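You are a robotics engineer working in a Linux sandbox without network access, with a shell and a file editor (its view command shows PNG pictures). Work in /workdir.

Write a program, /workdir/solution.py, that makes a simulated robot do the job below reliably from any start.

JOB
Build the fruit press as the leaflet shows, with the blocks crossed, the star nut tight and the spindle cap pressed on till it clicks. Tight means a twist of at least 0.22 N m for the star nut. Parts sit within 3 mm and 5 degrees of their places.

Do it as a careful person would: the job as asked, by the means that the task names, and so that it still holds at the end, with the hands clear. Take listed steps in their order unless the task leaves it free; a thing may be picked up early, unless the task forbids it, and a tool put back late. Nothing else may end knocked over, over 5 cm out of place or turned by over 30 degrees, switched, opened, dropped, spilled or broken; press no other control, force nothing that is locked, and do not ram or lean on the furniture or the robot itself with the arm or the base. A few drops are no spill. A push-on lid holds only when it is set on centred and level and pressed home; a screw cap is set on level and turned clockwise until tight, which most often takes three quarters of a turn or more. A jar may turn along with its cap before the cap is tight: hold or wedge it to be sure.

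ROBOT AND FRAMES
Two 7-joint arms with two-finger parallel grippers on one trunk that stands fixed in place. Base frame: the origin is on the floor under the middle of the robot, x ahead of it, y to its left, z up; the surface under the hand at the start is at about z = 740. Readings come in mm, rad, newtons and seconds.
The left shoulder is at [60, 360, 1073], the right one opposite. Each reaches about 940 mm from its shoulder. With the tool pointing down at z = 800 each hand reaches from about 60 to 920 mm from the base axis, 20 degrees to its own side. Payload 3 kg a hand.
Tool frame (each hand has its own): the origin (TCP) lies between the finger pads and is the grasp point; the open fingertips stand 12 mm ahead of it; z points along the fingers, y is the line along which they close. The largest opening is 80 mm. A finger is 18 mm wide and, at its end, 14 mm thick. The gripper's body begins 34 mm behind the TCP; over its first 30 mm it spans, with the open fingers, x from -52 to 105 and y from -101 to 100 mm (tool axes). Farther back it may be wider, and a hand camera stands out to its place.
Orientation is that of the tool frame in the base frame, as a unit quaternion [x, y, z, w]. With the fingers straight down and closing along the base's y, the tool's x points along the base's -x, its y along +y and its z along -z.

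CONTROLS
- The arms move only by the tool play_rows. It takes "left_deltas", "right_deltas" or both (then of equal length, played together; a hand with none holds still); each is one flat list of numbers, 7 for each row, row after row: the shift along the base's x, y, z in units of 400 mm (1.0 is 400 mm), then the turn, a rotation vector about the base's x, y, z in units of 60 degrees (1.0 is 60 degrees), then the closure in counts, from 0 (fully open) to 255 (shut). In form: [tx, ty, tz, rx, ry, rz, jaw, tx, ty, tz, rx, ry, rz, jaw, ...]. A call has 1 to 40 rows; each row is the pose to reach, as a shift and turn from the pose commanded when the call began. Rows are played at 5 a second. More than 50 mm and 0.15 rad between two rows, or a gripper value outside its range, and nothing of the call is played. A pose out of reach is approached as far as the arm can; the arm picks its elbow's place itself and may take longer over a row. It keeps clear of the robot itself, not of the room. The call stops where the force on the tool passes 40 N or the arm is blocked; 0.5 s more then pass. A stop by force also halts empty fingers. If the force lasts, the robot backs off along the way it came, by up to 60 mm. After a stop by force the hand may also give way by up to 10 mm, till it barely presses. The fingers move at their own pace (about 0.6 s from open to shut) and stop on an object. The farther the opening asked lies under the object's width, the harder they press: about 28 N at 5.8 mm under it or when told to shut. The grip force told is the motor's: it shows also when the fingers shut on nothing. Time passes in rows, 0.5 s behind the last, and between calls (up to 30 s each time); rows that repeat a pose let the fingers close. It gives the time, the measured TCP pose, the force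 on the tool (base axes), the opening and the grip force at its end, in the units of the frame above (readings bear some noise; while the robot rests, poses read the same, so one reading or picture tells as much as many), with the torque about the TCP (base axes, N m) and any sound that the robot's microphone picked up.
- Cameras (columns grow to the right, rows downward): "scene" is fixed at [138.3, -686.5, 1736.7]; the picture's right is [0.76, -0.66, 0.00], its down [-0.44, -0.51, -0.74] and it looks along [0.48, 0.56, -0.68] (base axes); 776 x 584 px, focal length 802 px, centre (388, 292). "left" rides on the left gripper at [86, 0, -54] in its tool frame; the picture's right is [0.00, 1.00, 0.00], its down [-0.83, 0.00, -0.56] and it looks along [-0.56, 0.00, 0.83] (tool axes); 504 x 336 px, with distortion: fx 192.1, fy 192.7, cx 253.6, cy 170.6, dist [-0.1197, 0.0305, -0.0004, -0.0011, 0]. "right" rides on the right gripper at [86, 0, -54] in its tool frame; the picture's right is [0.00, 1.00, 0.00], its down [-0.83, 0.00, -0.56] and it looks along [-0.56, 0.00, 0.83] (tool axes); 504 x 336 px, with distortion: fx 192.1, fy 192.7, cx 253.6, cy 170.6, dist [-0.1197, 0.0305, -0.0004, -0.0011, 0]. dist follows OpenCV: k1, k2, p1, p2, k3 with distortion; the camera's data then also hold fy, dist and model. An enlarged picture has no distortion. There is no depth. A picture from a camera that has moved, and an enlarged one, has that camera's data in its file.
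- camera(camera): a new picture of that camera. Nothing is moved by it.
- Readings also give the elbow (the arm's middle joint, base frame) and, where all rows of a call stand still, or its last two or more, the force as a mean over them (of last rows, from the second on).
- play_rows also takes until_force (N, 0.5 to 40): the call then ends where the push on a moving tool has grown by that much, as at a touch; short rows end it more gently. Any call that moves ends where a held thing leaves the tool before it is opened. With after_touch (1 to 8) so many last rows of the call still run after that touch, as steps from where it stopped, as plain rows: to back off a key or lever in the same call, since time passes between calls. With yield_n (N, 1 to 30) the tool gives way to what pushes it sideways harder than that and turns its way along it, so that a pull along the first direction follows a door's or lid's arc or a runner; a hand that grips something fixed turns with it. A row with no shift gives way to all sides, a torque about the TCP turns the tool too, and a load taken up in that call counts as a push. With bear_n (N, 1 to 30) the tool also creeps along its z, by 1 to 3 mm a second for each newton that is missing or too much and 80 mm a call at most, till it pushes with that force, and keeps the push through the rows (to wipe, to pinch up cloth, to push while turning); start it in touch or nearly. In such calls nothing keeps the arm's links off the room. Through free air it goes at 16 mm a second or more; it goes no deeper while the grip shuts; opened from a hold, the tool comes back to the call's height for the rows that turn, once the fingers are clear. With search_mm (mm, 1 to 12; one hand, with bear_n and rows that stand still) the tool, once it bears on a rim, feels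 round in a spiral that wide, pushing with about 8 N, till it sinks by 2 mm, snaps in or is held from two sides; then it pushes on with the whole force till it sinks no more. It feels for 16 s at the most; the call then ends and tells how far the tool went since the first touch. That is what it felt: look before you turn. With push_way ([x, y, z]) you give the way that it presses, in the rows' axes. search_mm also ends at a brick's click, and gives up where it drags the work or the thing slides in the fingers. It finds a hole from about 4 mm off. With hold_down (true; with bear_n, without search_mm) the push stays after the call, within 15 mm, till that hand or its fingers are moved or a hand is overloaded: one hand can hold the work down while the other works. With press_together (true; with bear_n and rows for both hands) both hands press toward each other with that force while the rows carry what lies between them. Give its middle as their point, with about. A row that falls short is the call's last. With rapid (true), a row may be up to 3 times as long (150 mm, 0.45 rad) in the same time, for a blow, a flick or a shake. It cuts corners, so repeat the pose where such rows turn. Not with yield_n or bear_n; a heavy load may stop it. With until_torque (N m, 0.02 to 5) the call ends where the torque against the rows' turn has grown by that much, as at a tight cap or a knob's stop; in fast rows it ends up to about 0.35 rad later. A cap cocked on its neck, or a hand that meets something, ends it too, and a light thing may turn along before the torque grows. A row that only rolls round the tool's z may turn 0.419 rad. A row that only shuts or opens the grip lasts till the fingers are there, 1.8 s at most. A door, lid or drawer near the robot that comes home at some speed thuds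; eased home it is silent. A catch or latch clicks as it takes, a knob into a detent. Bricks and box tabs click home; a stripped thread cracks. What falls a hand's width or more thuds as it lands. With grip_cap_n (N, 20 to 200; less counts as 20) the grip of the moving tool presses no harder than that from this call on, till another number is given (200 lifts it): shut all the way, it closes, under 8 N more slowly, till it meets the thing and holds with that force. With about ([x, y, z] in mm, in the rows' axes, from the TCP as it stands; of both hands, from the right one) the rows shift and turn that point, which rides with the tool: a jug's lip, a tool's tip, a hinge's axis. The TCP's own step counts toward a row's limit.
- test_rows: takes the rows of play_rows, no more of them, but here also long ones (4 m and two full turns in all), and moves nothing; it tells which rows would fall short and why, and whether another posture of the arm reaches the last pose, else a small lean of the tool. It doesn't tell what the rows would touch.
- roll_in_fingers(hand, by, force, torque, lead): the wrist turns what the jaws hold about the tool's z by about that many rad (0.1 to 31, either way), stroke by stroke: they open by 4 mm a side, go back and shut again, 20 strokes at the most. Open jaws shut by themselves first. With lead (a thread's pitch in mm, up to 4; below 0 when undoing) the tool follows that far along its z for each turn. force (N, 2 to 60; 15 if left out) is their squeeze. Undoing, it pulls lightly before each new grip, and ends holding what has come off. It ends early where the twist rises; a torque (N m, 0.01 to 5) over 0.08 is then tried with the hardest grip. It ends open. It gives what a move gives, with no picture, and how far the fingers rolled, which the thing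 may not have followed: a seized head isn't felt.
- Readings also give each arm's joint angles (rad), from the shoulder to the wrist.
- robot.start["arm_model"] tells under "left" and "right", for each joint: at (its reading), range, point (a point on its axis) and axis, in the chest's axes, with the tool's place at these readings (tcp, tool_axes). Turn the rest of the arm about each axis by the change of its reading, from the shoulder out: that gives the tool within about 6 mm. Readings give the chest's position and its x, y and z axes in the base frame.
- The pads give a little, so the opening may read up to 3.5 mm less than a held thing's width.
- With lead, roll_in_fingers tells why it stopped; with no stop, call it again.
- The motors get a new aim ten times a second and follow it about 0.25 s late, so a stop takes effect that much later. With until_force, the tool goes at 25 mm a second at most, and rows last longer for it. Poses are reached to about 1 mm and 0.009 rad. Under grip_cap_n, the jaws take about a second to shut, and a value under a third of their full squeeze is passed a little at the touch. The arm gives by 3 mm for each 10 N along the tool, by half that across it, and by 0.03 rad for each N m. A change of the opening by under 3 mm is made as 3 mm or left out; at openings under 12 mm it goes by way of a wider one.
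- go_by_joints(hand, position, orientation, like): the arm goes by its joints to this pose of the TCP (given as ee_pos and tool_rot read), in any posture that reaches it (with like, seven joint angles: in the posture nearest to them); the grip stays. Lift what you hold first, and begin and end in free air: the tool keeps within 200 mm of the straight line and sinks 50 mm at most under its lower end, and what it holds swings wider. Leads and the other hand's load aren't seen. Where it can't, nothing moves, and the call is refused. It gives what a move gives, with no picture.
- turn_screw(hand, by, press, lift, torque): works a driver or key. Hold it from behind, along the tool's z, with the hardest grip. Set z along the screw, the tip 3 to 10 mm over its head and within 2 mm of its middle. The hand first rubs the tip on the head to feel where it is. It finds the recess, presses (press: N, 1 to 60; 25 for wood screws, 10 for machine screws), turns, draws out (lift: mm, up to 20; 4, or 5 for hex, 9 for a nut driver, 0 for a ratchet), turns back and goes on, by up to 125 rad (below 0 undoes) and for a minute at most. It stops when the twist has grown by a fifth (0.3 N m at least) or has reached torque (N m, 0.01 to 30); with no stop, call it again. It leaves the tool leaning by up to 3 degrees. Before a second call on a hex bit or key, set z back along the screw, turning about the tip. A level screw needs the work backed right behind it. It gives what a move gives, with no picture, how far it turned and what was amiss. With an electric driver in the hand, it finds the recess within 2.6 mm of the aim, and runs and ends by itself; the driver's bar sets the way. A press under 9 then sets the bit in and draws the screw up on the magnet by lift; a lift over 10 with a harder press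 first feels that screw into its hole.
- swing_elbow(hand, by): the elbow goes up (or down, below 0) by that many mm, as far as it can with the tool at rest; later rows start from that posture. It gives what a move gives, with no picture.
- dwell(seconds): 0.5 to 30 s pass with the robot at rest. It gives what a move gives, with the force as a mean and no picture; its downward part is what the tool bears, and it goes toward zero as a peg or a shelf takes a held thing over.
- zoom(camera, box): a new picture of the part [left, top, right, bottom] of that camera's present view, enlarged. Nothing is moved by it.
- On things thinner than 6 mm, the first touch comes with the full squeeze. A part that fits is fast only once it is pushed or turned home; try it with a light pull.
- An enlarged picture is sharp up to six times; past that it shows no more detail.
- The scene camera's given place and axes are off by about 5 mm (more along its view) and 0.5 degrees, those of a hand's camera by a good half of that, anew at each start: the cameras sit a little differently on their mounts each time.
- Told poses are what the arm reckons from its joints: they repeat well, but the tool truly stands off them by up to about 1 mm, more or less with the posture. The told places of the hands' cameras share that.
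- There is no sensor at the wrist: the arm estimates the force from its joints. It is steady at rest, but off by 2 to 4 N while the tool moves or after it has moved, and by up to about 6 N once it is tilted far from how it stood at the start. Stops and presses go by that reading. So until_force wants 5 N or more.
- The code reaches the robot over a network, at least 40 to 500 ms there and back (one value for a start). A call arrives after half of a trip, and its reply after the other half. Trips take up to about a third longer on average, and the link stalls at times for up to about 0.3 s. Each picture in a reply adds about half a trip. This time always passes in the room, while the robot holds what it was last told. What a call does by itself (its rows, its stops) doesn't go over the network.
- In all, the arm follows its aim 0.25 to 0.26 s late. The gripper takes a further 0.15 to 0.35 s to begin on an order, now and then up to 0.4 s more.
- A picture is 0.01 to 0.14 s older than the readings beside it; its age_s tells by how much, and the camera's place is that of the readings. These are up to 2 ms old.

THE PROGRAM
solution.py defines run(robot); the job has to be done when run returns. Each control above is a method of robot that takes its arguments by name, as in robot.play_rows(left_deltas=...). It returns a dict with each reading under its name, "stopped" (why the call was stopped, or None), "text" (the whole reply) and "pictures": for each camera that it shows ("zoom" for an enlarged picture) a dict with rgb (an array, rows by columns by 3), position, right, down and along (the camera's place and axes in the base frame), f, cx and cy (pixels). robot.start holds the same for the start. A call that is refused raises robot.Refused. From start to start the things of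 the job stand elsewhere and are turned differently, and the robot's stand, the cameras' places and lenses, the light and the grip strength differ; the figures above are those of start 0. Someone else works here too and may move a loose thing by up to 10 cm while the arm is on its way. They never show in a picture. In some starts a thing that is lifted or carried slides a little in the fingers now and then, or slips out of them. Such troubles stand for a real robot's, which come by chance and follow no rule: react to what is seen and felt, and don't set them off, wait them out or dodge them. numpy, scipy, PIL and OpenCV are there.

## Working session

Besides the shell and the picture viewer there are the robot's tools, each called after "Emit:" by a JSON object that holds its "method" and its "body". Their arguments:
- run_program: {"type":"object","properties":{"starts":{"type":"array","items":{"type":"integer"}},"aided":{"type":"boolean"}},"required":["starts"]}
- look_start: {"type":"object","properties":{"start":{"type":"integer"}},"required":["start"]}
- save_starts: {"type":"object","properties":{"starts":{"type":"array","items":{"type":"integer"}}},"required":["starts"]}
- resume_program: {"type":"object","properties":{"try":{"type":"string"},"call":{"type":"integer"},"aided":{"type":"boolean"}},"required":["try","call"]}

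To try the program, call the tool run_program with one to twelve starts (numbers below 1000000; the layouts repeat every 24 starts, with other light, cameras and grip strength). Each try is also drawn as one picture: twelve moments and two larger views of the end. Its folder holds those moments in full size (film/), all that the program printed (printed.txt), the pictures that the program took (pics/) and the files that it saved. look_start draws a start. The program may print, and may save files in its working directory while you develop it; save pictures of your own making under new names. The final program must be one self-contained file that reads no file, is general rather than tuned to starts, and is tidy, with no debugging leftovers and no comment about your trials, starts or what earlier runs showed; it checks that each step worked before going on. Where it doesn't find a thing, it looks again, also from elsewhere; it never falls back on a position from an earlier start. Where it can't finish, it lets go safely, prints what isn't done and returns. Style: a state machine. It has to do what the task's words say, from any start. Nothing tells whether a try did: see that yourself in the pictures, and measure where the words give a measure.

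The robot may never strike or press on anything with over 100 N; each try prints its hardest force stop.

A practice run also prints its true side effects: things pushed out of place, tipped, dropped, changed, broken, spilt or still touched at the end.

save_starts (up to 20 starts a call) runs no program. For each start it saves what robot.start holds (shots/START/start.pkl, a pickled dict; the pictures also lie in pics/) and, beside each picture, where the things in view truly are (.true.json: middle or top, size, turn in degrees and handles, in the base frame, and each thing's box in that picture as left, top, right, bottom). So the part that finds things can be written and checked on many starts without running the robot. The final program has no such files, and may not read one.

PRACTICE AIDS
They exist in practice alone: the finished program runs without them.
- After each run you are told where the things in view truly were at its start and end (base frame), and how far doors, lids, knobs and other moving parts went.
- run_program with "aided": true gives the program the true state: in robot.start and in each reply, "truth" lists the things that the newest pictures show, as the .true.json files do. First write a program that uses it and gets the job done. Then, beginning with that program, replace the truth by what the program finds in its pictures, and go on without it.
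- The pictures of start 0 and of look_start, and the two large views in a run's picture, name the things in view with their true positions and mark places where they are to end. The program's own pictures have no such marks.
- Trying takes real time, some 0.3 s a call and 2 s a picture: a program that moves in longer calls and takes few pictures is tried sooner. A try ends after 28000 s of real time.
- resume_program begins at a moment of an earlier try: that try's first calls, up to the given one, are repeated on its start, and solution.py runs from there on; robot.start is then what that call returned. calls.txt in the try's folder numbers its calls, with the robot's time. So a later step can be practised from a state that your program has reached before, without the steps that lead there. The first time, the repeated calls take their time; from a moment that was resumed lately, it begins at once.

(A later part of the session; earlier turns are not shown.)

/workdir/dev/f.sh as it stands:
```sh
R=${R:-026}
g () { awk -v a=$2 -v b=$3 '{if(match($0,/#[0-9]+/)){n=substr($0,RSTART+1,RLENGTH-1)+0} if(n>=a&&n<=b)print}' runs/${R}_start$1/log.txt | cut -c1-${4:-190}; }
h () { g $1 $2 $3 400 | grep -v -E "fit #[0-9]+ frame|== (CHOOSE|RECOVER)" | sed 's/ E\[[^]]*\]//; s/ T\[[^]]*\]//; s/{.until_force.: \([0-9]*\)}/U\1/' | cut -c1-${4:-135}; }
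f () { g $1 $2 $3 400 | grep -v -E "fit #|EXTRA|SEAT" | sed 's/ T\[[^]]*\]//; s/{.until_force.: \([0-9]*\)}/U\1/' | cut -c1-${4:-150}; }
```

```bash
cd /workdir; R=037; . dev/f.sh; g 59 77 300 400 | grep -v -E "fit #|== (CHOOSE|RECOVER)" | sed 's/ T\[[^]]*\]//; s/ E\[[^]]*\]//;s/{.until_force.: \([0-9]*\)}/U\1/' | awk '/== (SURVEY|EXAMINE|PICK)/{q=1; print} /== (DRAG|SET_DOWN)|!!/{q=0} !q' | cut -c1-175 | head -120
```

```text
== SET_DOWN #77 t0 cpu1
  #78 t219 l rows 10  -> [704.3, 441.9, 1060.7] F[-0.9, -0.3, 1.3] w7.6 g24 Q[-0.9  0.5  1.1  1.8  2.1 -0.5 -2.4]  
!! REFUSED go_by_joints it found no way there; nothing moved {'position': array([ 704.3,  441.9, 1060.7]), 'orientation': array([-0.02,  0.92,  0.01,  0.38])}
  #79 t221 l rows 5  -> [703.5, 440.9, 1060.2] F[-1.5, 0.2, 1.9] w7.6 g24 Q[-1.1  0.4  1.2  1.9  2.1 -0.2 -2.4]  
  #80 t222 l rows 5  -> [704.0, 440.8, 1059.3] F[-0.4, 0.1, 2.3] w7.6 g24 Q[-1.3  0.4  1.3  2.   2.2  0.  -2.5]  
  #81 t224 l rows 5  -> [703.8, 440.9, 1059.8] F[-0.3, 0.2, 1.5] w7.6 g24 Q[-1.4  0.5  1.3  2.1  2.2  0.3 -2.6]  
  #82 t226 l rows 5  -> [704.2, 441.2, 1059.9] F[0.0, 0.0, 2.5] w7.6 g24 Q[-1.5  0.7  1.4  2.1  1.8  0.4 -2.4]  
  #83 t228 l rows 5  -> [704.3, 441.6, 1059.6] F[-1.0, 1.8, 2.1] w7.6 g24 Q[-1.5  0.7  1.4  2.1  1.4  0.5 -2. ]  
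  #84 t230 l rows 5  -> [703.8, 441.7, 1060.1] F[-0.6, 0.6, -0.2] w7.6 g24 Q[-1.4  0.6  1.2  2.   1.1  0.7 -1.6]  
  #85 t231 l rows 5  -> [704.0, 441.4, 1059.7] F[0.8, -0.9, 2.1] w7.6 g24 Q[-1.2  0.4  1.   2.   0.8  0.7 -1.2]  
  #86 t233 l rows 5  -> [704.2, 441.3, 1059.9] F[-1.0, -1.0, -0.1] w7.6 g24 Q[-1.   0.3  0.9  2.   0.5  0.7 -0.7]  
  #87 t235 l rows 6  -> [703.7, 441.7, 1060.6] F[-0.3, 1.1, 1.6] w7.6 g24 Q[-0.6  0.1  0.5  2.3  0.2 -0.  -0.3]  
  #88 t238 l rows 8  -> [673.0, 497.6, 955.6] F[0.2, -1.8, 0.2] w7.6 g24 Q[-0.6  0.4  0.4  1.8 -0.2  1.  -0.3]  
  #89 t240 l rows 7  -> [645.1, 544.6, 867.8] F[0.0, -1.6, 0.2] w7.6 g24 Q[-0.3  0.9  0.2  1.3 -0.6  1.7 -0.5]  
  #90 t241 l rows 3  -> [645.2, 545.5, 823.4] F[0.4, -2.6, -0.7] w7.6 g24 Q[-0.3  0.9  0.2  1.3 -0.6  1.6 -0.4]  
  #92 t245 l rows 11 U8 -> [644.9, 546.5, 777.7] F[2.7, -2.7, 0.6] w7.6 g24 Q[-0.3  1.   0.2  1.3 -0.6  1.6 -0.4]  
  #93 t248 l rows 16 U6 -> [644.9, 546.3, 763.4] F[3.2, -0.7, 0.9] w7.6 g24 Q[-0.3  1.1  0.2  1.3 -0.6  1.6 -0.4] row 11 (left hand): the force on the tool changed by as muc 
  #94 t249 l rows 3  -> [644.9, 546.3, 763.4] F[3.1, -0.7, 0.4] w19.4 g0 Q[-0.3  1.1  0.2  1.3 -0.6  1.6 -0.4]  
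  #95 t251 l rows 5  -> [644.4, 546.4, 808.1] F[1.4, -1.5, -0.6] w19.4 g0 Q[-0.3  1.   0.2  1.3 -0.6  1.6 -0.4]  
== PICK #96 t251 cpu2 stave left grip 6 (584.9 580.0 754.9|110.6 -29.2 110.6) -> (574.9 520.0 754.9|110.6 -29.2 110.6) cost 0.0
== DRAG #105 t271 cpu8
  #106 t273 l rows 11 U7 -> [619.8, 560.5, 782.6] F[1.5, -2.3, -0.1] w0.0 g19 Q[-0.6  0.6  0.3  2.  -1.   0.6 -1.1] row 9 (left hand): the force on the tool changed by as much
!! MODE 0 4
  #107 t275 l rows 4  -> [619.5, 551.9, 783.2] F[-3.7, 2.1, 12.0] w0.0 g19 Q[-0.6  0.6  0.3  2.  -1.   0.6 -1.1]  
  #108 t276 l rows 4  -> [619.3, 546.5, 782.1] F[1.3, -0.2, 1.4] w0.0 g0 Q[-0.6  0.6  0.3  2.  -1.   0.6 -1.1] row 4 (left hand): the force on the tool passed its limit a 
    EXTRA ['stops so far: 1, the hardest at 40 N']
  #109 t278 l rows 4  -> [619.2, 531.0, 778.8] F[1.1, -0.3, 0.7] w0.0 g0 Q[-0.6  0.6  0.3  2.  -1.   0.6 -1. ]  
    EXTRA ['stops so far: 1, the hardest at 40 N']
  #110 t280 l rows 4  -> [619.8, 520.6, 778.8] F[-0.4, -0.5, 0.8] w0.0 g0 Q[-0.6  0.6  0.3  2.  -1.   0.6 -1. ]  
    EXTRA ['stops so far: 1, the hardest at 40 N']
  #111 t281 l rows 4  -> [620.4, 510.8, 778.9] F[0.1, 1.1, -1.0] w0.0 g0 Q[-0.5  0.6  0.3  2.  -1.   0.6 -1. ]  
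    EXTRA ['stops so far: 1, the hardest at 40 N']
  #112 t283 l rows 4  -> [609.5, 500.5, 778.5] F[0.9, -0.3, 0.0] w0.0 g0 Q[-0.5  0.6  0.3  2.1 -1.   0.6 -1. ]  
    EXTRA ['stops so far: 1, the hardest at 40 N']
  #113 t285 l rows 6  -> [609.2, 500.2, 838.3] F[0.2, -2.1, 0.0] w0.0 g0 Q[-0.6  0.5  0.4  2.1 -0.9  0.7 -1.1]  
    EXTRA ['stops so far: 1, the hardest at 40 N']
!! RESULT stave wanted (574.9 520.0 754.9|110.6 -29.2 110.6) got (588.6 569.2 754.3|110.7 -29.2 110.7) miss [13.7 49.2 -0.6] turn 0
== PICK #114 t285 cpu10 stave left grip 6 (588.6 569.2 754.3|110.7 -29.2 110.7) -> (598.6 509.2 754.3|110.7 -29.2 110.7) cost 0.0
!! pick: the stave doesn't show where it was
  #123 t305 l rows 3  -> [620.0, 547.7, 776.8] F[-1.2, -2.3, -0.4] w10.1 g0 Q[-0.6  0.6  0.3  2.  -0.9  0.6 -1. ]  
    EXTRA ['stops so far: 1, the hardest at 40 N']
  #124 t308 l rows 11  -> [619.9, 547.6, 1010.0] F[1.1, -0.6, -0.2] w10.1 g0 Q[-0.7  0.2  0.4  2.  -0.5  1.  -1.4]  
    EXTRA ['stops so far: 1, the hardest at 40 N']
== EXAMINE #124 t308 cpu17
!! examine: the stave is not there
  #139 t350 l rows 3  -> [558.8, 527.8, 1010.2] F[1.2, -2.4, 0.2] w10.1 g0 Q[-0.5  0.1  0.2  2.1 -0.   1.1  0. ]  
    EXTRA ['stops so far: 1, the hardest at 40 N']
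== SURVEY #139 t350 cpu38
== EXAMINE #177 t411 cpu122
!! RESULT stave wanted (598.6 509.2 754.3|110.7 -29.2 110.7) got (579.1 560.3 740.4|-36.8 88.1 -79.3) miss [-19.   52.4 -10.8] turn 107
== PICK #192 t464 cpu142 stave left grip 6 (579.1 560.3 740.4|-36.8 88.1 -79.3) -> (569.1 500.3 740.4|-36.8 88.1 -79.3) cost 0.0
== DRAG #203 t506 cpu149
  #204 t509 l rows 11 U7 -> [648.3, 539.0, 769.2] F[0.4, -0.5, 0.6] w0.0 g19 Q[ 0.   0.7 -0.3  2.  -0.4  0.4 -1.4]  
    EXTRA ['stops so far: 1, the hardest at 40 N']
!! MODE 1 0
  #205 t511 l rows 4 {'bear_n': 10, 'push_way': [0, 0, -1]} -> [649.3, 530.9, 762.2] F[0.0, 3.9, 8.2] w0.0 g19 Q[ 0.   0.7 -0.3  2.  -0.4  0.4 -1.4]  
    EXTRA ['stops so far: 1, the hardest at 40 N']
  #206 t512 l rows 4 {'bear_n': 10, 'push_way': [0, 0, -1]} -> [648.9, 518.9, 762.4] F[0.7, 4.1, 9.8] w0.0 g19 Q[ 0.1  0.7 -0.3  2.  -0.4  0.4 -1.4]  
    EXTRA ['stops so far: 1, the hardest at 40 N']
  #207 t514 l rows 4 {'bear_n': 10, 'push_way': [0, 0, -1]} -> [648.0, 509.3, 762.3] F[-3.0, 4.4, 10.8] w0.0 g19 Q[ 0.1  0.7 -0.3  2.  -0.4  0.4 -1.4]  
    EXTRA ['stops so far: 1, the hardest at 40 N']
  #208 t515 l rows 4 {'bear_n': 10, 'push_way': [0, 0, -1]} -> [647.8, 498.7, 762.2] F[1.1, 1.4, 9.4] w0.0 g19 Q[ 0.1  0.7 -0.3  2.  -0.4  0.4 -1.3]  
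    EXTRA ['stops so far: 1, the hardest at 40 N']
  #209 t517 l rows 4 {'bear_n': 10, 'push_way': [0, 0, -1]} -> [648.4, 488.4, 762.2] F[0.3, 5.3, 9.9] w0.0 g19 Q[ 0.1  0.7 -0.3  2.  -0.4  0.5 -1.3]  
    EXTRA ['stops so far: 1, the hardest at 40 N']
  #210 t518 l rows 4 {'bear_n': 10, 'push_way': [0, 0, -1]} -> [639.2, 478.9, 762.3] F[1.7, 2.2, 9.1] w0.0 g19 Q[ 0.1  0.7 -0.3  2.  -0.4  0.4 -1.3]  
    EXTRA ['stops so far: 1, the hardest at 40 N']
  #211 t520 l rows 6  -> [637.3, 478.3, 818.1] F[0.6, -0.4, -1.1] w0.0 g19 Q[ 0.1  0.5 -0.3  2.1 -0.4  0.5 -1.3]  
    EXTRA ['stops so far: 1, the hardest at 40 N']
!! RESULT stave wanted (569.1 500.3 740.4|-36.8 88.1 -79.3) got (573.6 511.7 744.9|-39.3 86.1 -76.5) miss [ 5.6 13.7  4.4] turn 4
== PICK #212 t520 cpu150 stave left grip 6 (573.6 511.7 744.9|-39.3 86.1 -76.5) -> (583.6 451.7 744.9|-39.3 86.1 -76.5) cost 0.0
== DRAG #222 t542 cpu157
  #223 t545 l rows 11 U7 -> [639.1, 492.8, 764.7] F[1.2, -1.6, 1.0] w0.0 g19 Q[ 0.1  0.7 -0.3  1.9 -0.3  0.6 -1.1]  
    EXTRA ['stops so far: 1, the hardest at 40 N']
!! MODE 2 6
  #224 t546 l rows 4  -> [640.2, 486.1, 762.3] F[0.1, 6.9, 8.7] w0.0 g19 Q[ 0.1  0.7 -0.3  1.9 -0.3  0.6 -1.1]  
    EXTRA ['stops so far: 1, the hardest at 40 N']
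  #225 t548 l rows 4  -> [640.4, 481.0, 762.4] F[1.6, -2.4, 0.0] w0.0 g0 Q[ 0.1  0.7 -0.3  1.9 -0.3  0.6 -1. ] row 4 (left hand): the force on the tool passed its limit a 
    EXTRA ['stops so far: 2, the hardest at 40 N']
  #226 t549 l rows 4  -> [639.3, 465.6, 762.5] F[-0.3, 5.6, 9.6] w0.0 g0 Q[ 0.2  0.7 -0.3  1.9 -0.3  0.6 -1. ]  
    EXTRA ['stops so far: 2, the hardest at 40 N']
  #227 t551 l rows 4  -> [640.4, 455.1, 762.3] F[-1.4, 9.3, 16.0] w0.0 g0 Q[ 0.2  0.7 -0.3  1.9 -0.3  0.6 -1. ]  
    EXTRA ['stops so far: 2, the hardest at 40 N']
  #228 t552 l rows 4  -> [640.0, 440.8, 761.6] F[-0.1, 7.2, 24.8] w0.4 g0 Q[ 0.2  0.7 -0.3  2.  -0.3  0.6 -1. ]  
    EXTRA ['stops so far: 2, the hardest at 40 N']
  #229 t554 l rows 4  -> [642.0, 439.4, 760.9] F[-0.4, -2.0, 2.0] w0.0 g0 Q[ 0.2  0.7 -0.3  1.9 -0.3  0.7 -1. ] row 4 (left hand): the force on the tool passed its limit a 
    EXTRA ['stops so far: 3, the hardest at 40 N']
  #230 t556 l rows 6  -> [641.5, 439.7, 820.4] F[0.3, -1.0, -0.4] w0.0 g0 Q[ 0.2  0.6 -0.3  2.  -0.3  0.8 -1. ]  
    EXTRA ['stops so far: 3, the hardest at 40 N']
!! RESULT stave wanted (583.6 451.7 744.9|-39.3 86.1 -76.5) got (569.3 474.2 741.1|-44.5 81.9 -70.5) miss [-12.3  27.8  -3.7] turn 8
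== PICK #231 t556 cpu159 stave left grip 6 (569.3 474.2 741.1|-44.5 81.9 -70.5) -> (559.3 414.2 741.1|-44.5 81.9 -70.5) cost 0.0
== DRAG #241 t578 cpu165
  #242 t582 l rows 11 U7 -> [637.2, 466.4, 764.4] F[1.5, 0.0, 2.0] w0.0 g0 Q[-0.   0.8 -0.3  1.8  1.   1.2  0.5]  
    EXTRA ['stops so far: 3, the hardest at 40 N']
!! MODE 3 0
  #243 t583 l rows 4 {'bear_n': 10} -> [637.5, 454.5, 762.8] F[1.3, 2.1, 8.1] w0.0 g0 Q[-0.   0.8 -0.3  1.8  1.   1.2  0.5]  
    EXTRA ['stops so far: 3, the hardest at 40 N']
  #244 t585 l rows 4 {'bear_n': 10} -> [637.2, 446.3, 762.7] F[-0.3, 1.9, 7.1] w0.0 g0 Q[-0.   0.8 -0.3  1.8  1.   1.1  0.5]  
    EXTRA ['stops so far: 3, the hardest at 40 N']
  #245 t586 l rows 4 {'bear_n': 10} -> [637.3, 437.0, 762.8] F[1.3, 3.5, 8.7] w0.0 g0 Q[ 0.   0.8 -0.3  1.8  1.   1.1  0.6]  
    EXTRA ['stops so far: 3, the hardest at 40 N']
  #246 t588 l rows 4 {'bear_n': 10} -> [636.7, 425.7, 762.9] F[0.0, 0.9, 5.5] w0.0 g0 Q[ 0.   0.8 -0.3  1.8  1.   1.1  0.6]  
    EXTRA ['stops so far: 3, the hardest at 40 N']
  #247 t589 l rows 4 {'bear_n': 10} -> [637.5, 417.9, 763.0] F[0.0, 5.2, 4.5] w0.0 g0 Q[ 0.   0.8 -0.3  1.8  1.   1.1  0.6]  
    EXTRA ['stops so far: 3, the hardest at 40 N']
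  #248 t591 l rows 4 {'bear_n': 10} -> [627.9, 405.5, 762.9] F[2.9, 3.6, 3.8] w0.4 g1 Q[ 0.   0.7 -0.3  1.9  1.1  1.1  0.6]  
    EXTRA ['stops so far: 3, the hardest at 40 N']
  #249 t593 l rows 6  -> [626.9, 403.6, 821.0] F[0.9, -0.7, 1.0] w0.0 g0 Q[ 0.1  0.6 -0.3  1.9  1.   1.1  0.6]  
    EXTRA ['stops so far: 3, the hardest at 40 N']
!! RESULT stave wanted (559.3 414.2 741.1|-44.5 81.9 -70.5) got (567.9 466.6 739.3|-42.7 83.4 -72.6) miss [ 8.  50.5 -1.8] turn 3
== PICK #250 t593 cpu165 stave left grip 6 (567.9 466.6 739.3|-42.7 83.4 -72.6) -> (577.9 406.6 739.3|-42.7 83.4 -72.6) cost 0.0
== DRAG #264 t623 cpu173
  #265 t626 l rows 11 U7 -> [634.7, 450.9, 760.3] F[0.9, -1.0, 0.4] w0.0 g0 Q[-0.3  0.6  0.2  2.1 -0.2  0.5 -2.6] row 11 (left hand): the force on the tool changed by as muc 
    EXTRA ['stops so far: 3, the hardest at 40 N']
!! MODE 4 4
  #266 t628 l rows 4  -> [636.2, 442.9, 760.2] F[2.7, 4.8, 9.0] w0.0 g1 Q[-0.3  0.6  0.2  2.1 -0.2  0.5 -2.6]  
    EXTRA ['stops so far: 3, the hardest at 40 N']
  #267 t629 l rows 4  -> [635.2, 436.2, 760.4] F[0.5, 0.0, 0.6] w0.0 g0 Q[-0.3  0.6  0.2  2.1 -0.2  0.4 -2.6] row 4 (left hand): the force on the tool passed its limit a 
    EXTRA ['stops so far: 4, the hardest at 40 N']
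  #268 t631 l rows 4  -> [635.8, 422.3, 760.2] F[0.9, 3.7, 8.4] w0.4 g1 Q[-0.3  0.6  0.2  2.1 -0.2  0.4 -2.5]  
```

```bash
cd /workdir; ls; ls src dev bak runs | head -150; wc -l src/*
```

```text
__pycache__
bak
dev
pics
runs
shots
solution.py
src
start0
bak:
src_023
src_027
src_029
src_033

dev:
base.py
bench0.pkl
bench1.pkl
bench3.pkl
bench9.pkl
c1.py
c2.py
c3.py
det.pkl
e1.py
e2.py
e3.py
e4.py
e5.py
e6.py
ed.py
f.sh
g1.pkl
g1.py
g2.pkl
g2.py
g3.py
g4.pkl
g4.py
g5.py
g6.py
gfit.py
hooks.py
j1.py
j2.py
k1.py
k2.py
l1.py
leaf.png
lib.py
m.png
m2.png
mk.sh
mont.py
o1.py
o2.py
p1.py
p2.py
p3.py
p4.py
p5.py
p6.py
p7.py
p8.py
post.pkl
r1.py
r2.py
s.sh
s2.py
s3.py
s4.py
s5.py
s6.py
show.py
st1.py
stitch.py
t.py
tools.py
v1.py
v2.py
v3.py
v4.py
v5.py
v6.py
x1.py
x2.py
x3.py
x4.py
x5.py
x6.py
x7.py
x8.py

runs:
002_start0
003_start4
004_start4
005_start3
006_start1
007_start6
008_start6
009_start0
009_start1
009_start10
009_start11
009_start2
009_start3
009_start4
009_start5
009_start6
009_start7
009_start8
009_start9
010_start3
011_start3
012_start0
012_start1
012_start3
012_start9
013_start0
014_start0
015_start0
015_start5
016_start0
016_start5
017_start0
017_start5
018_start5
019_start5
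020_start5
021_start0
021_start1
021_start2
021_start4
022_start5
023_start24
023_start25
023_start26
023_start27
023_start28
023_start29
023_start30
023_start31
023_start32
023_start33
023_start34
023_start35
024_start33
025_start33
026_start24
026_start26
026_start29
026_start30
026_start33
026_start35
027_start12
027_start13
027_start14
   110 src/a_geometry.py
   292 src/b_shapes.py
   272 src/c_vision.py
   257 src/d_arm.py
   197 src/e_parts.py
   172 src/f_bench.py
   279 src/g_plan.py
   576 src/h_builder.py
  2155 total
```

```bash
cd /workdir; cat src/h_builder.py
```

```text
# ---------------------------------------------------------------------------------------------
# The state machine

class State(Enum):
    SURVEY = auto()
    CHOOSE = auto()
    CALIBRATE = auto()
    EXAMINE = auto()
    PICK = auto()
    SLIDE = auto()
    DRAG = auto()
    GAUGE = auto()
    SET_DOWN = auto()
    INSERT = auto()
    VERIFY = auto()
    TIGHTEN = auto()
    PRESS = auto()
    RECOVER = auto()
    INSPECT = auto()
    LEAVE = auto()
    DONE = auto()


LOOKOUTS = [[("left", 660, 400), ("left", 660, 130), ("right", 660, -130), ("right", 660, -380)],
            [("left", 790, 400), ("left", 790, 130)],
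            [("left", 570, 400), ("left", 570, 130)],
            [("right", 790, -130), ("right", 790, -380), ("right", 570, -130), ("right", 570, -380)]]
CALIBRATION_POSES = [(-170, 34), (-185, 8), (-115, 18), (-55, 0), (0, -18), (55, 0)]    # turn and lean, degrees
FRAME_OUTLINE = np.vstack([at_height(circle(68, 12), RING_TOP), (0, 0, SPINDLE_TOP)])
NUDGES = [(0, -1.3), (0, 1.3), (1.3, 0), (-1.3, 0)]                                     # in the axes of a part that sticks
CLEAR_HEIGHT = 1010.0
FAINT, PLAIN = 0.35, 0.55       # scores of a part in the press


class Builder:
    def __init__(self, robot):
        self.robot = robot
        self.arms = {side: Arm(robot, side) for side in ("left", "right")}
        self.bench = Bench()
        self.planner = Planner(self.bench, list(self.arms.values()))
        self.frame_goal = None
        self.arranged = False
        self.job = None
        self.held = None            # pose of the job's thing in the tool, while the jaws hold it
        self.grasp_width = None     # how wide the jaws stood when that pose was found
        self.suspect = None         # the thing to be examined
        self.trouble = None
        self.patience = 30          # how many more setbacks and detours are put up with
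        self.surveys = self.strokes = 0
        self.state = State.SURVEY

    def run(self):
        while self.state is not State.DONE:
            try:
                self.state = getattr(self, self.state.name.lower())()
            except (Trouble, self.robot.Refused) as trouble:
                print(f"{self.state.name.lower()}: {trouble}")
                self.trouble = trouble
                self.patience -= 1
                self.state = State.RECOVER if self.patience > -8 else State.DONE
        self.report()

    def report(self):
        bench = self.bench
        counts = Counter(step.kind.name for step in STEPS if step not in bench.built)
        undone = [f"{count} x {name} not in place" for name, count in counts.items()]
        undone += ["the star nut is not tight"] * (not bench.tight) + ["the cap has not clicked"] * (not bench.clicked)
        print("Not done: " + "; ".join(undone) if undone else "The fruit press is built.")

    # Moving about

    def travel(self, arm, goal):
        """Up, across and down to the goal, clear of all that is known."""
        if arm.is_twisted:
            arm.swing()
        load = self.job.thing if self.held is not None and arm is self.job.arm else None
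        relief, start = self.bench.relief(without=load), arm.tool
        skin = hand_skin(arm.opening) if load is None else np.vstack([hand_skin(arm.width), apply(self.held, load.kind.skin)])
        level, margin = 0.0, 15 if load is None else 25
        for step in (start, *arm.between(start, goal, pace=15.0)):
            points = np.vstack([apply(step, skin), arm.forearm(step)])
            level = max(level, step[2, 3] + max(relief.overlap(points, 12), TABLE + 20 - points[:, 2].min()) + margin)
        if start[2, 3] < level:
            arm.go(shift(z=level - start[2, 3]) @ start)
        arm.cruise(shift(z=max(0.0, level - goal[2, 3])) @ goal)
        if goal[2, 3] < level:
            arm.go(goal)

    def take_turn(self, arm):
        """Gets the other arm out of the way."""
        other = self.other(arm)
        if apart(other.tool, other.rest)[0] > 30:
            other.swing(other.rest)

    def other(self, arm):
        return next(other for other in self.arms.values() if other is not arm)

    def let_go(self):
        self.job.arm.set_opening(self.job.grip.width + self.job.grip.slack)
        self.held = None

    def calibrated(self):
        return all(arm.calibrated for arm in self.arms.values())

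    def grasp(self):
        """The grip that the hand really has."""
        return Grip(inv(self.held), self.job.grip.width, self.job.grip.slack)

    def holds(self, thing):
        return self.held is not None and thing is self.job.thing

    # Looking

    def sight(self, view, thing, reach, rise, screens=()):
        """Brings the pose of a resting thing up to date, unless it is hidden behind things that are known."""
        kind, shape, guess = thing.kind, thing.kind.shape, thing.pose
        screens = [*screens, *((other.kind.shape, other.pose) for other in self.bench.things()
                               if other is not thing and not self.holds(other) and apart(other.pose, guess)[0] < 220)]
        if len(view.edges_of(shape, guess, screens)[0]) < 25:
            return
        twist = 0.0 if thing.is_round else min(0.2, reach / 50)
        sighting = locate(view, shape, guess, reach, rise, twist, screens, 4 if reach > 5 else 1)
        if kind is CAP and reach > 5:
            spot = upright((*thing.middle[:2], apply(guess, kind.skin)[:, 2].min()))
            other = max((locate(view, shape, spot @ lie.pose, reach, 3, lie.period / 2, screens, 3) for lie in kind.lies
                         if lie.period or abs(lie.pose[2, 2] - guess[2, 2]) > 0.5), key=lambda found: found.evidence)
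            sighting = other if other.evidence > sighting.evidence + 3 else sighting
        if sighting.score < 0.75 * kind.least:
            raise Trouble(f"the {kind.name} doesn't show where it was", suspect=thing)
        thing.pose = sighting.pose

    def look_at(self, arm, thing, reach, rise, screens=()):
        outline = FRAME_OUTLINE if thing.kind is FRAME_KIND else thing.kind.shape.bounds
        points = apply(thing.pose, outline)
        view = arm.look(np.vstack([points + reach + 3, points - reach - 3]), least=45.0)
        self.sight(view, thing, reach, rise, screens)
        return view

    def has_slid(self, view):
        """Whether there are signs that the held thing isn't in the jaws as it was."""
        job, shape, guess = self.job, self.job.thing.kind.shape, view.tool @ self.held
        screens = [(part.kind.shape, part.pose) for part in self.bench.press()]
        kept = fit([view], shape, guess, view.tool, (0.7, 0.5, 0.7, 0.005, 0.01, 0.005), screens)
        slid = search([view], shape, guess, view.tool, lattice(x=span(7, 0.7), z=span(7, 0.7), ry=span(0.24, 0.03)),
                      (1.5, 0.7, 1.5, 0.01, 0.03, 0.01), screens)
        signs = kept.score < 0.58 or slid.evidence - kept.evidence > 0.1 * slid.count or abs(job.arm.width - self.grasp_width) > 0.35
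        return signs and job.gaugings < job.tries + 2

    def sight_seat(self, view, part, lifts, twist=0.16):
        """Finds how high a part sits on the spindle or in its slot, and how it is turned. Tells how well it shows."""
        shape, axes, twist = part.kind.shape, part.pose, twist if part.kind.period else 0.0
        screens = [(other.kind.shape, other.pose) for other in self.bench.press() if other is not part]
        spread = (0.15, 0.15, 2, 0.003, 0.003, 0.03 if twist else 1e-5)
        sighting = fit([view], shape, axes, axes, spread, screens)
        found = search([view], shape, axes, axes, lattice(z=np.arange(*lifts, 0.5), rz=span(twist, 0.02)), spread, screens, 2)
        if found.score > sighting.score + (0.1 if sighting.score > 0.7 else 0.0):
            sighting = found
        change = inv(axes) @ sighting.pose
        part.seat = part.seat @ upright((0, 0, change[2, 3]), yaw_of(change))
        return sighting.score

    def look_over_seat(self, reach):
        """A view of the frame and the held part, and whether enough of the frame shows to bring its pose up to date."""
        arm, shape, frame = self.job.arm, self.job.thing.kind.shape, self.bench.frame
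        view = arm.look(np.vstack([apply(frame.pose, FRAME_OUTLINE), apply(arm.tool @ self.held, shape.bounds)]))
        screens = [(shape, view.tool @ self.held)]
        frame_shows = len(view.edges_of(FRAME, frame.pose, screens)[0]) > 100
        if frame_shows:
            self.sight(view, frame, reach, 2, screens)
        return view, frame_shows

    def over_seat(self, lift, aside=(0, 0)):
        """The tool's pose that has the held part so far over its seat, and so far aside in its own axes."""
        return self.bench.frame.pose @ self.job.target @ shift(*aside, lift) @ inv(self.held)

    def lift_over(self, goal):
        return self.job.arm.tool[2, 3] - goal[2, 3]

    # States

    def survey(self):
        """Looks over the table from above till all that is needed is found; each time from other spots."""
        bench, views, searched = self.bench, [], 0
        nudge = turned((min(self.surveys, 1) * 35, 0), 2.4 * self.surveys)
        self.surveys += 1
        for lookouts in LOOKOUTS:
            for side, *spot in lookouts:
                arm = self.arms[side]
                self.take_turn(arm)
                if self.held is None:
                    arm.opening = FULL_OPENING
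                self.travel(arm, arm.vantage(np.append(spot + nudge, TABLE), PI, rad(34), 400))
                views.append(arm.look(apply(arm.tool @ CAMERA_IN_TOOL, [(-300, -270, 400), (300, 170, 400)])))
                bench.note_room(views[-1])
            if bench.frame.pose is None:
                bench.find_frame(views)
            if bench.frame.pose is None:
                continue
            if not self.calibrated():
                return State.CALIBRATE
            if bench.rack.pose is None:
                bench.find_rack(views)
            if bench.rack.pose is not None:
                bench.find_parts(views[searched:])
                searched = len(views)
                if not any(bench.lacking(kind) for kind in KINDS):
                    break
        for kind in KINDS:
            if searched and bench.lacking(kind):
                bench.find_stray(kind, views)
        return State.CHOOSE

    def choose(self):
        bench = self.bench
        if self.held is not None:
            return State.INSERT if self.job.step else State.SET_DOWN
        if self.patience <= 0:
            return State.LEAVE
        if bench.frame.pose is not None and not self.calibrated():
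            return State.CALIBRATE
        if bench.frame.pose is None or bench.rack.pose is None:
            self.patience -= 4
            return State.SURVEY
        if NUT_STEP in bench.built and not bench.tight:
            return State.TIGHTEN
        if len(bench.built) == len(STEPS):
            return State.INSPECT
        wanted = bench.next_steps()[0].kind
        things = [thing for thing in bench.loose if thing.kind is wanted]
        if not things:
            print(f"no {wanted.name} is in sight")
            self.patience -= 4
            return State.SURVEY
        job = None
        if not self.arranged:
            if self.frame_goal is None:
                self.frame_goal = self.planner.frame_place()
            job = self.planner.arranging_job(self.frame_goal)
            self.arranged = job is None
        job = job or self.planner.next_job()
        self.suspect = next((thing for thing in things if not thing.examined), None)
        if job is None and self.suspect:
            return State.EXAMINE
        job = job or cheapest(self.planner.dragging_job(thing) for thing in things)
        if job is None:
            print(f"no hand can bring a {wanted.name} to its place")
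            self.patience -= 3
            for thing in things:
                bench.forget(thing)
            self.frame_goal, self.arranged = None, False
            return State.SURVEY
        self.job, self.suspect, job.thing.pose = job, job.thing, job.start
        return State.EXAMINE if job.thing.doubtful and job.thing is not bench.frame else State.PICK

    def calibrate(self):
        """Finds how a camera sits on its mount, from pictures of the frame taken all round."""
        arm, frame, views = [arm for arm in self.arms.values() if not arm.calibrated][-1], self.bench.frame, []
        self.take_turn(arm)
        for turn, lean in CALIBRATION_POSES:
            middle = apply(frame.pose, (0, 0, RING_TOP))
            self.travel(arm, arm.vantage(middle, arm.bearing(middle) + arm.sense * rad(turn), rad(lean), 215, aside=35))
            views.append((self.look_at(arm, frame, 18, 10), frame.pose))
        marks = np.vstack([at_height(circle(60, 4), RING_TOP), (0, 0, SPINDLE_TOP)])
        for _ in range(2):
            fits = [fit([view], FRAME, where, shift(*apply(where, (0, 0, RING_TOP))), (5, 5, 5, 0.03, 0.03, 0.03)).pose
                    for view, where in views]
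            seen = [apply(inv(view.camera) @ where, marks) for (view, _), where in zip(views, fits)]

            def misses(amounts):
                mount, where = pose(amounts[:3], amounts[3:6]), frame.pose @ upright(amounts[6:9], amounts[9])
                return np.ravel([apply(view.told @ mount, points) - apply(where, marks) for (view, _), points in zip(views, seen)])

            amounts = least_squares(misses, np.zeros(10), loss="soft_l1", x_scale=[1, 1, 1, 0.01, 0.01, 0.01, 1, 1, 1, 0.01]).x
            error = np.sqrt(np.mean(misses(amounts) ** 2))
            if error > 1.5:
                raise Trouble("the pictures of the frame don't agree")
            arm.mount, frame.pose = pose(amounts[:3], amounts[3:6]), frame.pose @ upright(amounts[6:9], amounts[9])
            views = [(View(view.picture, arm.mount, view.width), frame.pose) for view, _ in views]
        arm.calibrated = True
        return State.SURVEY if self.calibrated() else State.CALIBRATE

    def examine(self):
        """Looks from three sides at a thing that may be tipped, or gone."""
        thing = self.suspect
        arm, shape, views = min(self.arms.values(), key=lambda arm: norm(thing.middle - arm.shoulder)), thing.kind.shape, []
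        self.take_turn(arm)
        bounds = np.vstack([apply(thing.pose, shape.bounds) + margin for margin in (-30, 30)])
        for turn in rad([-180, -100, 0]):
            self.travel(arm, arm.vantage(thing.middle, arm.bearing(thing.middle) + arm.sense * turn, rad(8), 320))
            views.append(arm.look(bounds))
        sighting = pinpoint(views, shape, thing.pose, 0.0 if thing.is_round else 0.2, self.bench.screens(thing.middle, without=thing))
        if sighting.score + sighting.closure < 0.9:
            raise Trouble(f"the {thing.kind.name} is not there", missing=thing)
        thing.pose, thing.doubtful, thing.examined = sighting.pose, False, True
        return State.CHOOSE

    def pick(self):
        job = self.job
< truncated lines 299-301 >
        arm.opening = min(grip.width + grip.slack, FULL_OPENING)
        try:
            self.travel(arm, shift(z=HOVER) @ thing.pose @ grip.tool)
        except Trouble:
            thing.shunned.append(thing.pose @ grip.tool)
            raise
        self.look_at(arm, thing, 15, 0 if on_level else 10)
        if apart(thing.pose, planned)[1] > 0.3 or norm((thing.pose - planned)[2, :3]) > 0.1:
            raise Trouble(f"the {thing.kind.name} lies otherwise than it seemed")
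        clear = apply(thing.pose, thing.kind.skin)[:, 2].max() + 5 - apply(thing.pose, grip.skin)[:, 2].min()
        if arm.move(shift(z=min(clear, HOVER)) @ thing.pose @ grip.tool, pace=5.0, until_force=10):
            thing.shunned.append(arm.tool)
            raise Trouble(f"the hand met something on its way to the {thing.kind.name}", suspect=thing)
        self.look_at(arm, thing, 4, 0 if on_level else 2)
        goal = thing.pose @ grip.tool
        arm.settle(shift(z=self.lift_over(goal)) @ goal, within=0.8)
        if arm.move(goal, pace=4.0, until_force=8) and apart(arm.tool, goal)[0] > 2.5:
            thing.shunned.append(goal)
            raise Trouble(f"the fingers met something over the {thing.kind.name}", suspect=thing)
        self.look_at(arm, thing, 3, 0 if on_level else 1)
        arm.settle(thing.pose @ grip.tool, within=0.6)
        arm.set_opening(0)
        if not arm.spans(grip.width):
            raise Trouble(f"the jaws missed the {thing.kind.name}", suspect=thing)
        if thing is self.bench.frame:
            return State.SLIDE
        if not grip.width:
            return State.DRAG
        self.held = inv(arm.tool) @ thing.pose
        self.held[1, 3] = inv(grip.tool)[1, 3]
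        job.start = job.start if job.tries else thing.pose
        arm.go(shift(z=26) @ arm.tool, pace=8.0)
        self.grasp_width = arm.width
        return State.INSERT if job.step else State.SET_DOWN

    def slide(self):
        """Draws the frame over the table by its upper ring. The hand also pulls upward, so that the frame doesn't tip."""
        job, frame = self.job, self.bench.frame
        arm, start, way = job.arm, job.arm.tool, place_of(job.target - frame.pose) * (1, 1, 0)
        path = [(0, 2), (0, 4), (0, 6), *((share, 7 + 2 * share) for share in np.linspace(0, 1, int(norm(way) / 2) + 2)),
                (1, 6), (0.99, 3), (0.99, 1), (0.99, 1)]
        stopped = arm.play([shift(*share * way + (0, 0, lift)) @ start for share, lift in path])
        frame.pose = shift(*place_of(arm.tool - start)[:2]) @ frame.pose
        self.let_go()
        self.patience -= 1
        arm.go(shift(z=HOVER + 40) @ arm.tool, pace=15.0)
        self.look_at(arm, frame, 25, 2)
        arm.require(stopped)
        return State.CHOOSE

    def drag(self):
        """Draws a thing out of a tight spot, with the shut fingertips pressed lightly on its top."""
        arm, thing, path = self.job.arm, self.job.thing, self.job.path
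        thing.doubtful, thing.examined, thing.shunned = True, False, []
        self.patience -= 1
        if not arm.move(shift(z=-TOUCH_GAP - 8) @ arm.tool, pace=1.5, until_force=7):
            raise Trouble(f"the fingertips missed the {thing.kind.name}")
        start = arm.tool
        steps = [shift(*way - (0, 0, 2)) @ start for way in np.vstack([path[:1], np.repeat(path, 2, axis=0)])]
        stopped = arm.play([*steps, *[shift(z=8) @ steps[-1]] * 2])
        thing.pose = shift(*place_of(arm.tool - start)[:2]) @ thing.pose
        arm.go(shift(z=HOVER) @ arm.tool, pace=15.0)
        arm.require(stopped)
        return State.CHOOSE

    def gauge(self):
        """Shows the held thing to the other hand's camera, which tells its tilt; the hand's own then tells its place."""
        job = self.job
        arm, other, shape = job.arm, self.other(job.arm), job.thing.kind.shape
        job.gaugings += 1
        self.travel(arm, hand_pose((660, self.bench.rack.pose[1, 3] - 280 + arm.sense * 190, 960), PI, rad(35)))
        guess, axes = arm.tool @ self.held, arm.tool
        bounds = np.vstack([apply(guess, shape.bounds) + margin for margin in (-25, 25)])
        self.travel(other, other.vantage(bounds.mean(0), -other.sense * PI / 2, rad(-35), 420))
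        across, own = other.look(bounds), arm.look(bounds)
        screens = hand_screens(arm.tool, arm.width) + [(part.kind.shape, part.pose) for part in self.bench.press()]
        shifts, stiff = lattice(x=span(6, 0.6), z=span(6, 0.6)), (1.5, 0.5, 1.5, 0.003, 0.003, 0.003)
        kept = search([across], shape, guess, axes, shifts, stiff, screens), fit([own], shape, guess, axes, (0.5, *stiff[1:]))
        choices = []
        for tilt in (-0.6, 0.0, 0.6):
            tilted = search([across], shape, stepped(guess, axes, (0, 0, 0, 0, tilt, 0)), axes,
                            lattice(x=span(20, 1), z=span(20, 1), ry=span(0.33, 0.03)), (3, 0.5, 3, 0.003, 0.05, 0.003), screens)
            choices.append((tilted, search([own], shape, tilted.pose, axes, shifts, stiff)))
        slid = max(choices, key=lambda pair: sum(found.evidence for found in pair))
        self.grasp_width = arm.width
        if sum(found.evidence for found in slid) > sum(max(found.evidence, 0) + 0.05 * found.count for found in kept):
            self.held = inv(axes) @ slid[1].pose
            if job.step and not self.planner.reseat(job, self.grasp()):
                job.step, job.target = None, job.start
        return State.CHOOSE

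    def set_down(self):
        """Lowers the held thing till it touches, and lets go. One that the hand can't bring level is left to settle."""
        job = self.job
        arm, thing = job.arm, job.thing
        level = hold_at(arm, self.grasp(), [job.target], self.bench.relief(without=thing), 3) is not None
        goal = job.target @ (inv(self.held) if level else job.grip.tool)
        self.take_turn(arm)
        self.travel(arm, shift(z=HOVER) @ goal)
        if self.has_slid(arm.look(apply(arm.tool @ self.held, thing.kind.shape.bounds))):
            return State.GAUGE
        arm.settle(shift(z=HOVER) @ goal, within=0.8)
        touched = arm.move(shift(z=14) @ goal, pace=5.0, until_force=8) or arm.move(shift(z=-14) @ goal, pace=2.0, until_force=6)
        early, last_try = self.lift_over(goal) > 10, job.tries >= 5 or self.patience <= 0
        if not arm.spans(job.grip.width) or ((not touched or (early and level)) and not last_try):
            raise Trouble(f"the {thing.kind.name} has not come to stand")
        thing.pose = job.target if early else shift(*place_of(arm.tool - goal)) @ job.target
        thing.doubtful, thing.examined, thing.shunned = early or not level, False, []
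        self.let_go()
        self.patience -= 1
        arm.go(shift(z=45) @ arm.tool, pace=15.0)
        self.look_at(arm, thing, 8, 4)
        return State.CHOOSE

    def insert(self):
        job = self.job
        arm, step = job.arm, job.step
        entry = step.entry - step.seat[2, 3]
        self.take_turn(arm)
        self.travel(arm, self.over_seat(entry + 28))
        view, frame_shows = self.look_over_seat(8)
        if self.has_slid(view):
            return State.GAUGE
        if not frame_shows:
            self.travel(arm, shift(*place_of(self.bench.frame.pose - view.camera)[:2]) @ arm.tool)
            self.look_over_seat(8)
            self.travel(arm, self.over_seat(entry + 28))
        arm.settle(self.over_seat(entry + 28), within=1.0)
        arm.require(arm.move(self.over_seat(entry + 3), pace=5.0, until_force=9))
        self.look_over_seat(2)
        arm.settle(self.over_seat(entry + 3), within=0.6)
        arm.heard, end = "", step.slide or -4
        if not arm.move(self.over_seat(entry - 5), pace=1.0, until_force=9):
            arm.move(*(self.over_seat(lift, (0, aside)) for lift, aside in step.bow), self.over_seat(end), pace=4.0, until_force=9)
        for aside in NUDGES:
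            lift = self.lift_over(self.over_seat(0))
            if lift < step.slide + 6 or lift > entry + 3 or not arm.spans(job.grip.width):
                break
            arm.go(self.over_seat(lift + 3), pace=3.0)
            if not arm.move(self.over_seat(lift + 3, aside), self.over_seat(lift - 4, aside), pace=1.5, until_force=12):
                arm.move(self.over_seat(end), pace=3.0, until_force=10)
        if self.lift_over(self.over_seat(0)) > step.slide + 6 or not arm.spans(job.grip.width):
            raise Trouble(f"the {step.kind.name} doesn't go in")
        if step is CAP_STEP:
            return State.PRESS
        self.let_go()
        return State.VERIFY

    def verify(self):
        """Looks at the part aslant, in doubt till two views agree; one that isn't seated is taken up again."""
        job, bench = self.job, self.bench
        arm, thing, kind, heading, seats = job.arm, job.thing, job.thing.kind, yaw_of(job.arm.tool), []
        thing.pose = bench.frame.pose @ job.target
        top = apply(thing.pose, (0, 0, max(kind.skin[:, 2].max(), RING_TOP - job.target[2, 3])))
        for swing in rad([0, 50, -50, 100, -100]):
            part = Fitted(kind, bench.frame, job.target)
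            self.travel(arm, arm.vantage(top, heading + swing, rad(8), 190))
            view = self.look_at(arm, bench.frame, 3, 2, [(kind.shape, part.pose)])
            if self.sight_seat(view, part, (-4, 25)) < (PLAIN if thing.doubtful else FAINT):
                continue
            lift, turn = apart(job.target, part.seat)
            seated, agreed = lift < 5 and (turn < rad(3.5) or kind is NUT), any(apart(seat, part.seat)[0] < 2.5 for seat in seats)
            if seated and (agreed or not thing.doubtful):
                bench.loose.remove(thing)
                bench.built[job.step] = part
                return State.CHOOSE
            if agreed:
                print(f"the {kind.name} is {lift:.0f} mm and {np.degrees(turn):.0f} degrees off its seat")
                thing.pose, job.tries = part.pose, job.tries + 1
                self.patience -= 1
                return State.PICK if self.patience > 0 else State.LEAVE
            seats.append(part.seat)
        raise Trouble(f"the {kind.name} doesn't show in the press", missing=thing)

    def tighten(self):
        """One stroke on the star nut. It is tight when the hand's twist falls far enough as the jaws let go."""
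        bench, nut = self.bench, self.bench.built[NUT_STEP]
        self.strokes += 1
        if self.strokes > 24:
            return State.LEAVE
        hold = self.planner.wrench_hold(nut)
        arm, grasp = hold.arm, inv(nut.pose) @ hold.pose @ WRENCH.tool
        self.take_turn(arm)
        arm.opening = WRENCH.width + WRENCH.slack
        self.travel(arm, shift(z=35) @ nut.pose @ grasp)
        if self.sight_seat(self.look_at(arm, bench.frame, 3, 2), nut, (-3, 3), 0.3) < FAINT:
            raise Trouble("the star nut doesn't show on the spindle")
        arm.go(nut.pose @ grasp, pace=10.0)
        arm.settle(nut.pose @ grasp, within=0.6)
        arm.set_opening(0)
        if not arm.spans(WRENCH.width):
            raise Trouble("the jaws missed the star nut")
        arm.go(shift(z=-1) @ arm.tool)
        axis, heading, height = place_of(nut.pose), arm.heading(arm.tool, arm.roll), nut.seat[2, 3] - NUT_HOME
        if arm.screw(axis, arm.clockwise_room(arm.tool) - 0.5, LEAD, 0.04 if height < 3.5 else 0.2, until_torque=0.3):
            for _ in range(10):
                if arm.torque[2] < 0.5:
                    arm.screw(axis, rad(2), LEAD, 0.04)
        twist, turn = arm.torque[2], heading - arm.heading(arm.tool, arm.roll)
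        arm.set_opening(WRENCH.width + WRENCH.slack)
        nut.seat = nut.seat @ upright((0, 0, -LEAD * turn / (2 * PI)), -turn)
        bench.tight = twist - arm.torque[2] > 0.36 and nut.seat[2, 3] < NUT_HOME + 2.5
        return State.CHOOSE

    def press(self):
        """Pushes the cap down on the spindle, harder each time, till it clicks."""
        arm = self.job.arm
        for force in (12, 20, 30, None):
            self.bench.clicked = "snap" in arm.heard or "click" in arm.heard
            if self.bench.clicked:
                self.let_go()
                return State.VERIFY
            if force:
                arm.move(self.over_seat(-6), pace=1.0, until_force=force)
        raise Trouble("the cap doesn't click")

    def recover(self):
        """Gets the hands clear, then tries again, puts the load down or looks for what is missing."""
        bench, job = self.bench, self.job
        suspect, missing = (getattr(self.trouble, name, None) for name in ("suspect", "missing"))
        if suspect is not None:
            suspect.doubtful = True
            if suspect is bench.frame or suspect.examined:
                missing = suspect
        lost = self.held is not None and not job.arm.spans(job.grip.width)
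        lost_in_press = lost and job.step and norm(place_of(job.arm.tool - self.over_seat(0))[:2]) < 6
        if lost:
            self.held, missing = None, job.thing
        for arm in self.arms.values():
            if arm.opening == 0 and self.held is None:
                arm.set_opening(max(arm.width + 10, job.grip.width + job.grip.slack))
            arm.rise_to(CLEAR_HEIGHT)
        if lost_in_press:
            job.thing.doubtful = True
            return State.VERIFY
        if missing is not None:
            bench.forget(missing)
            if missing is bench.frame:
                self.frame_goal, self.arranged = None, False
            return State.SURVEY
        if self.held is None:
            return State.CHOOSE
        job.tries += 1
        if job.tries > 2 or self.patience <= 0:
            spare = self.planner.spare_place(job) if job.tries > 3 else None
            job.step, job.target = None, job.start if spare is None else spare
        return State.GAUGE if job.tries < 3 and self.patience > 0 else State.CHOOSE

    def inspect(self):
        """A last look, in doubt from several sides, at the parts that can have turned or risen since they were built in."""
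        bench, arm = self.bench, self.job.arm
        top, heading = apply(bench.frame.pose, (0, 0, RING_TOP + 30)), yaw_of(arm.tool)
        unsure = [step for step in STEPS if step.kind in (BLOCK, CAP)]
        for swing in rad([0, 50, -50]):
            self.travel(arm, arm.vantage(top, heading + swing, rad(20), 200))
            view = self.look_at(arm, bench.frame, 3, 2)
            unsure = [step for step in unsure for part in [bench.built[step]]
                      if self.sight_seat(view, part, (-3, 3)) < FAINT or not step.accepts(part.seat)]
            if not unsure:
                break
        for step in unsure:
            del bench.built[step]
        return State.LEAVE

    def leave(self):
        """Takes both hands well clear of the press."""
        left, right = self.arms.values()
        self.take_turn(right)
        for arm in (right, left):
            self.travel(arm, arm.home)
        return State.DONE


def run(robot):
    Builder(robot).run()
```

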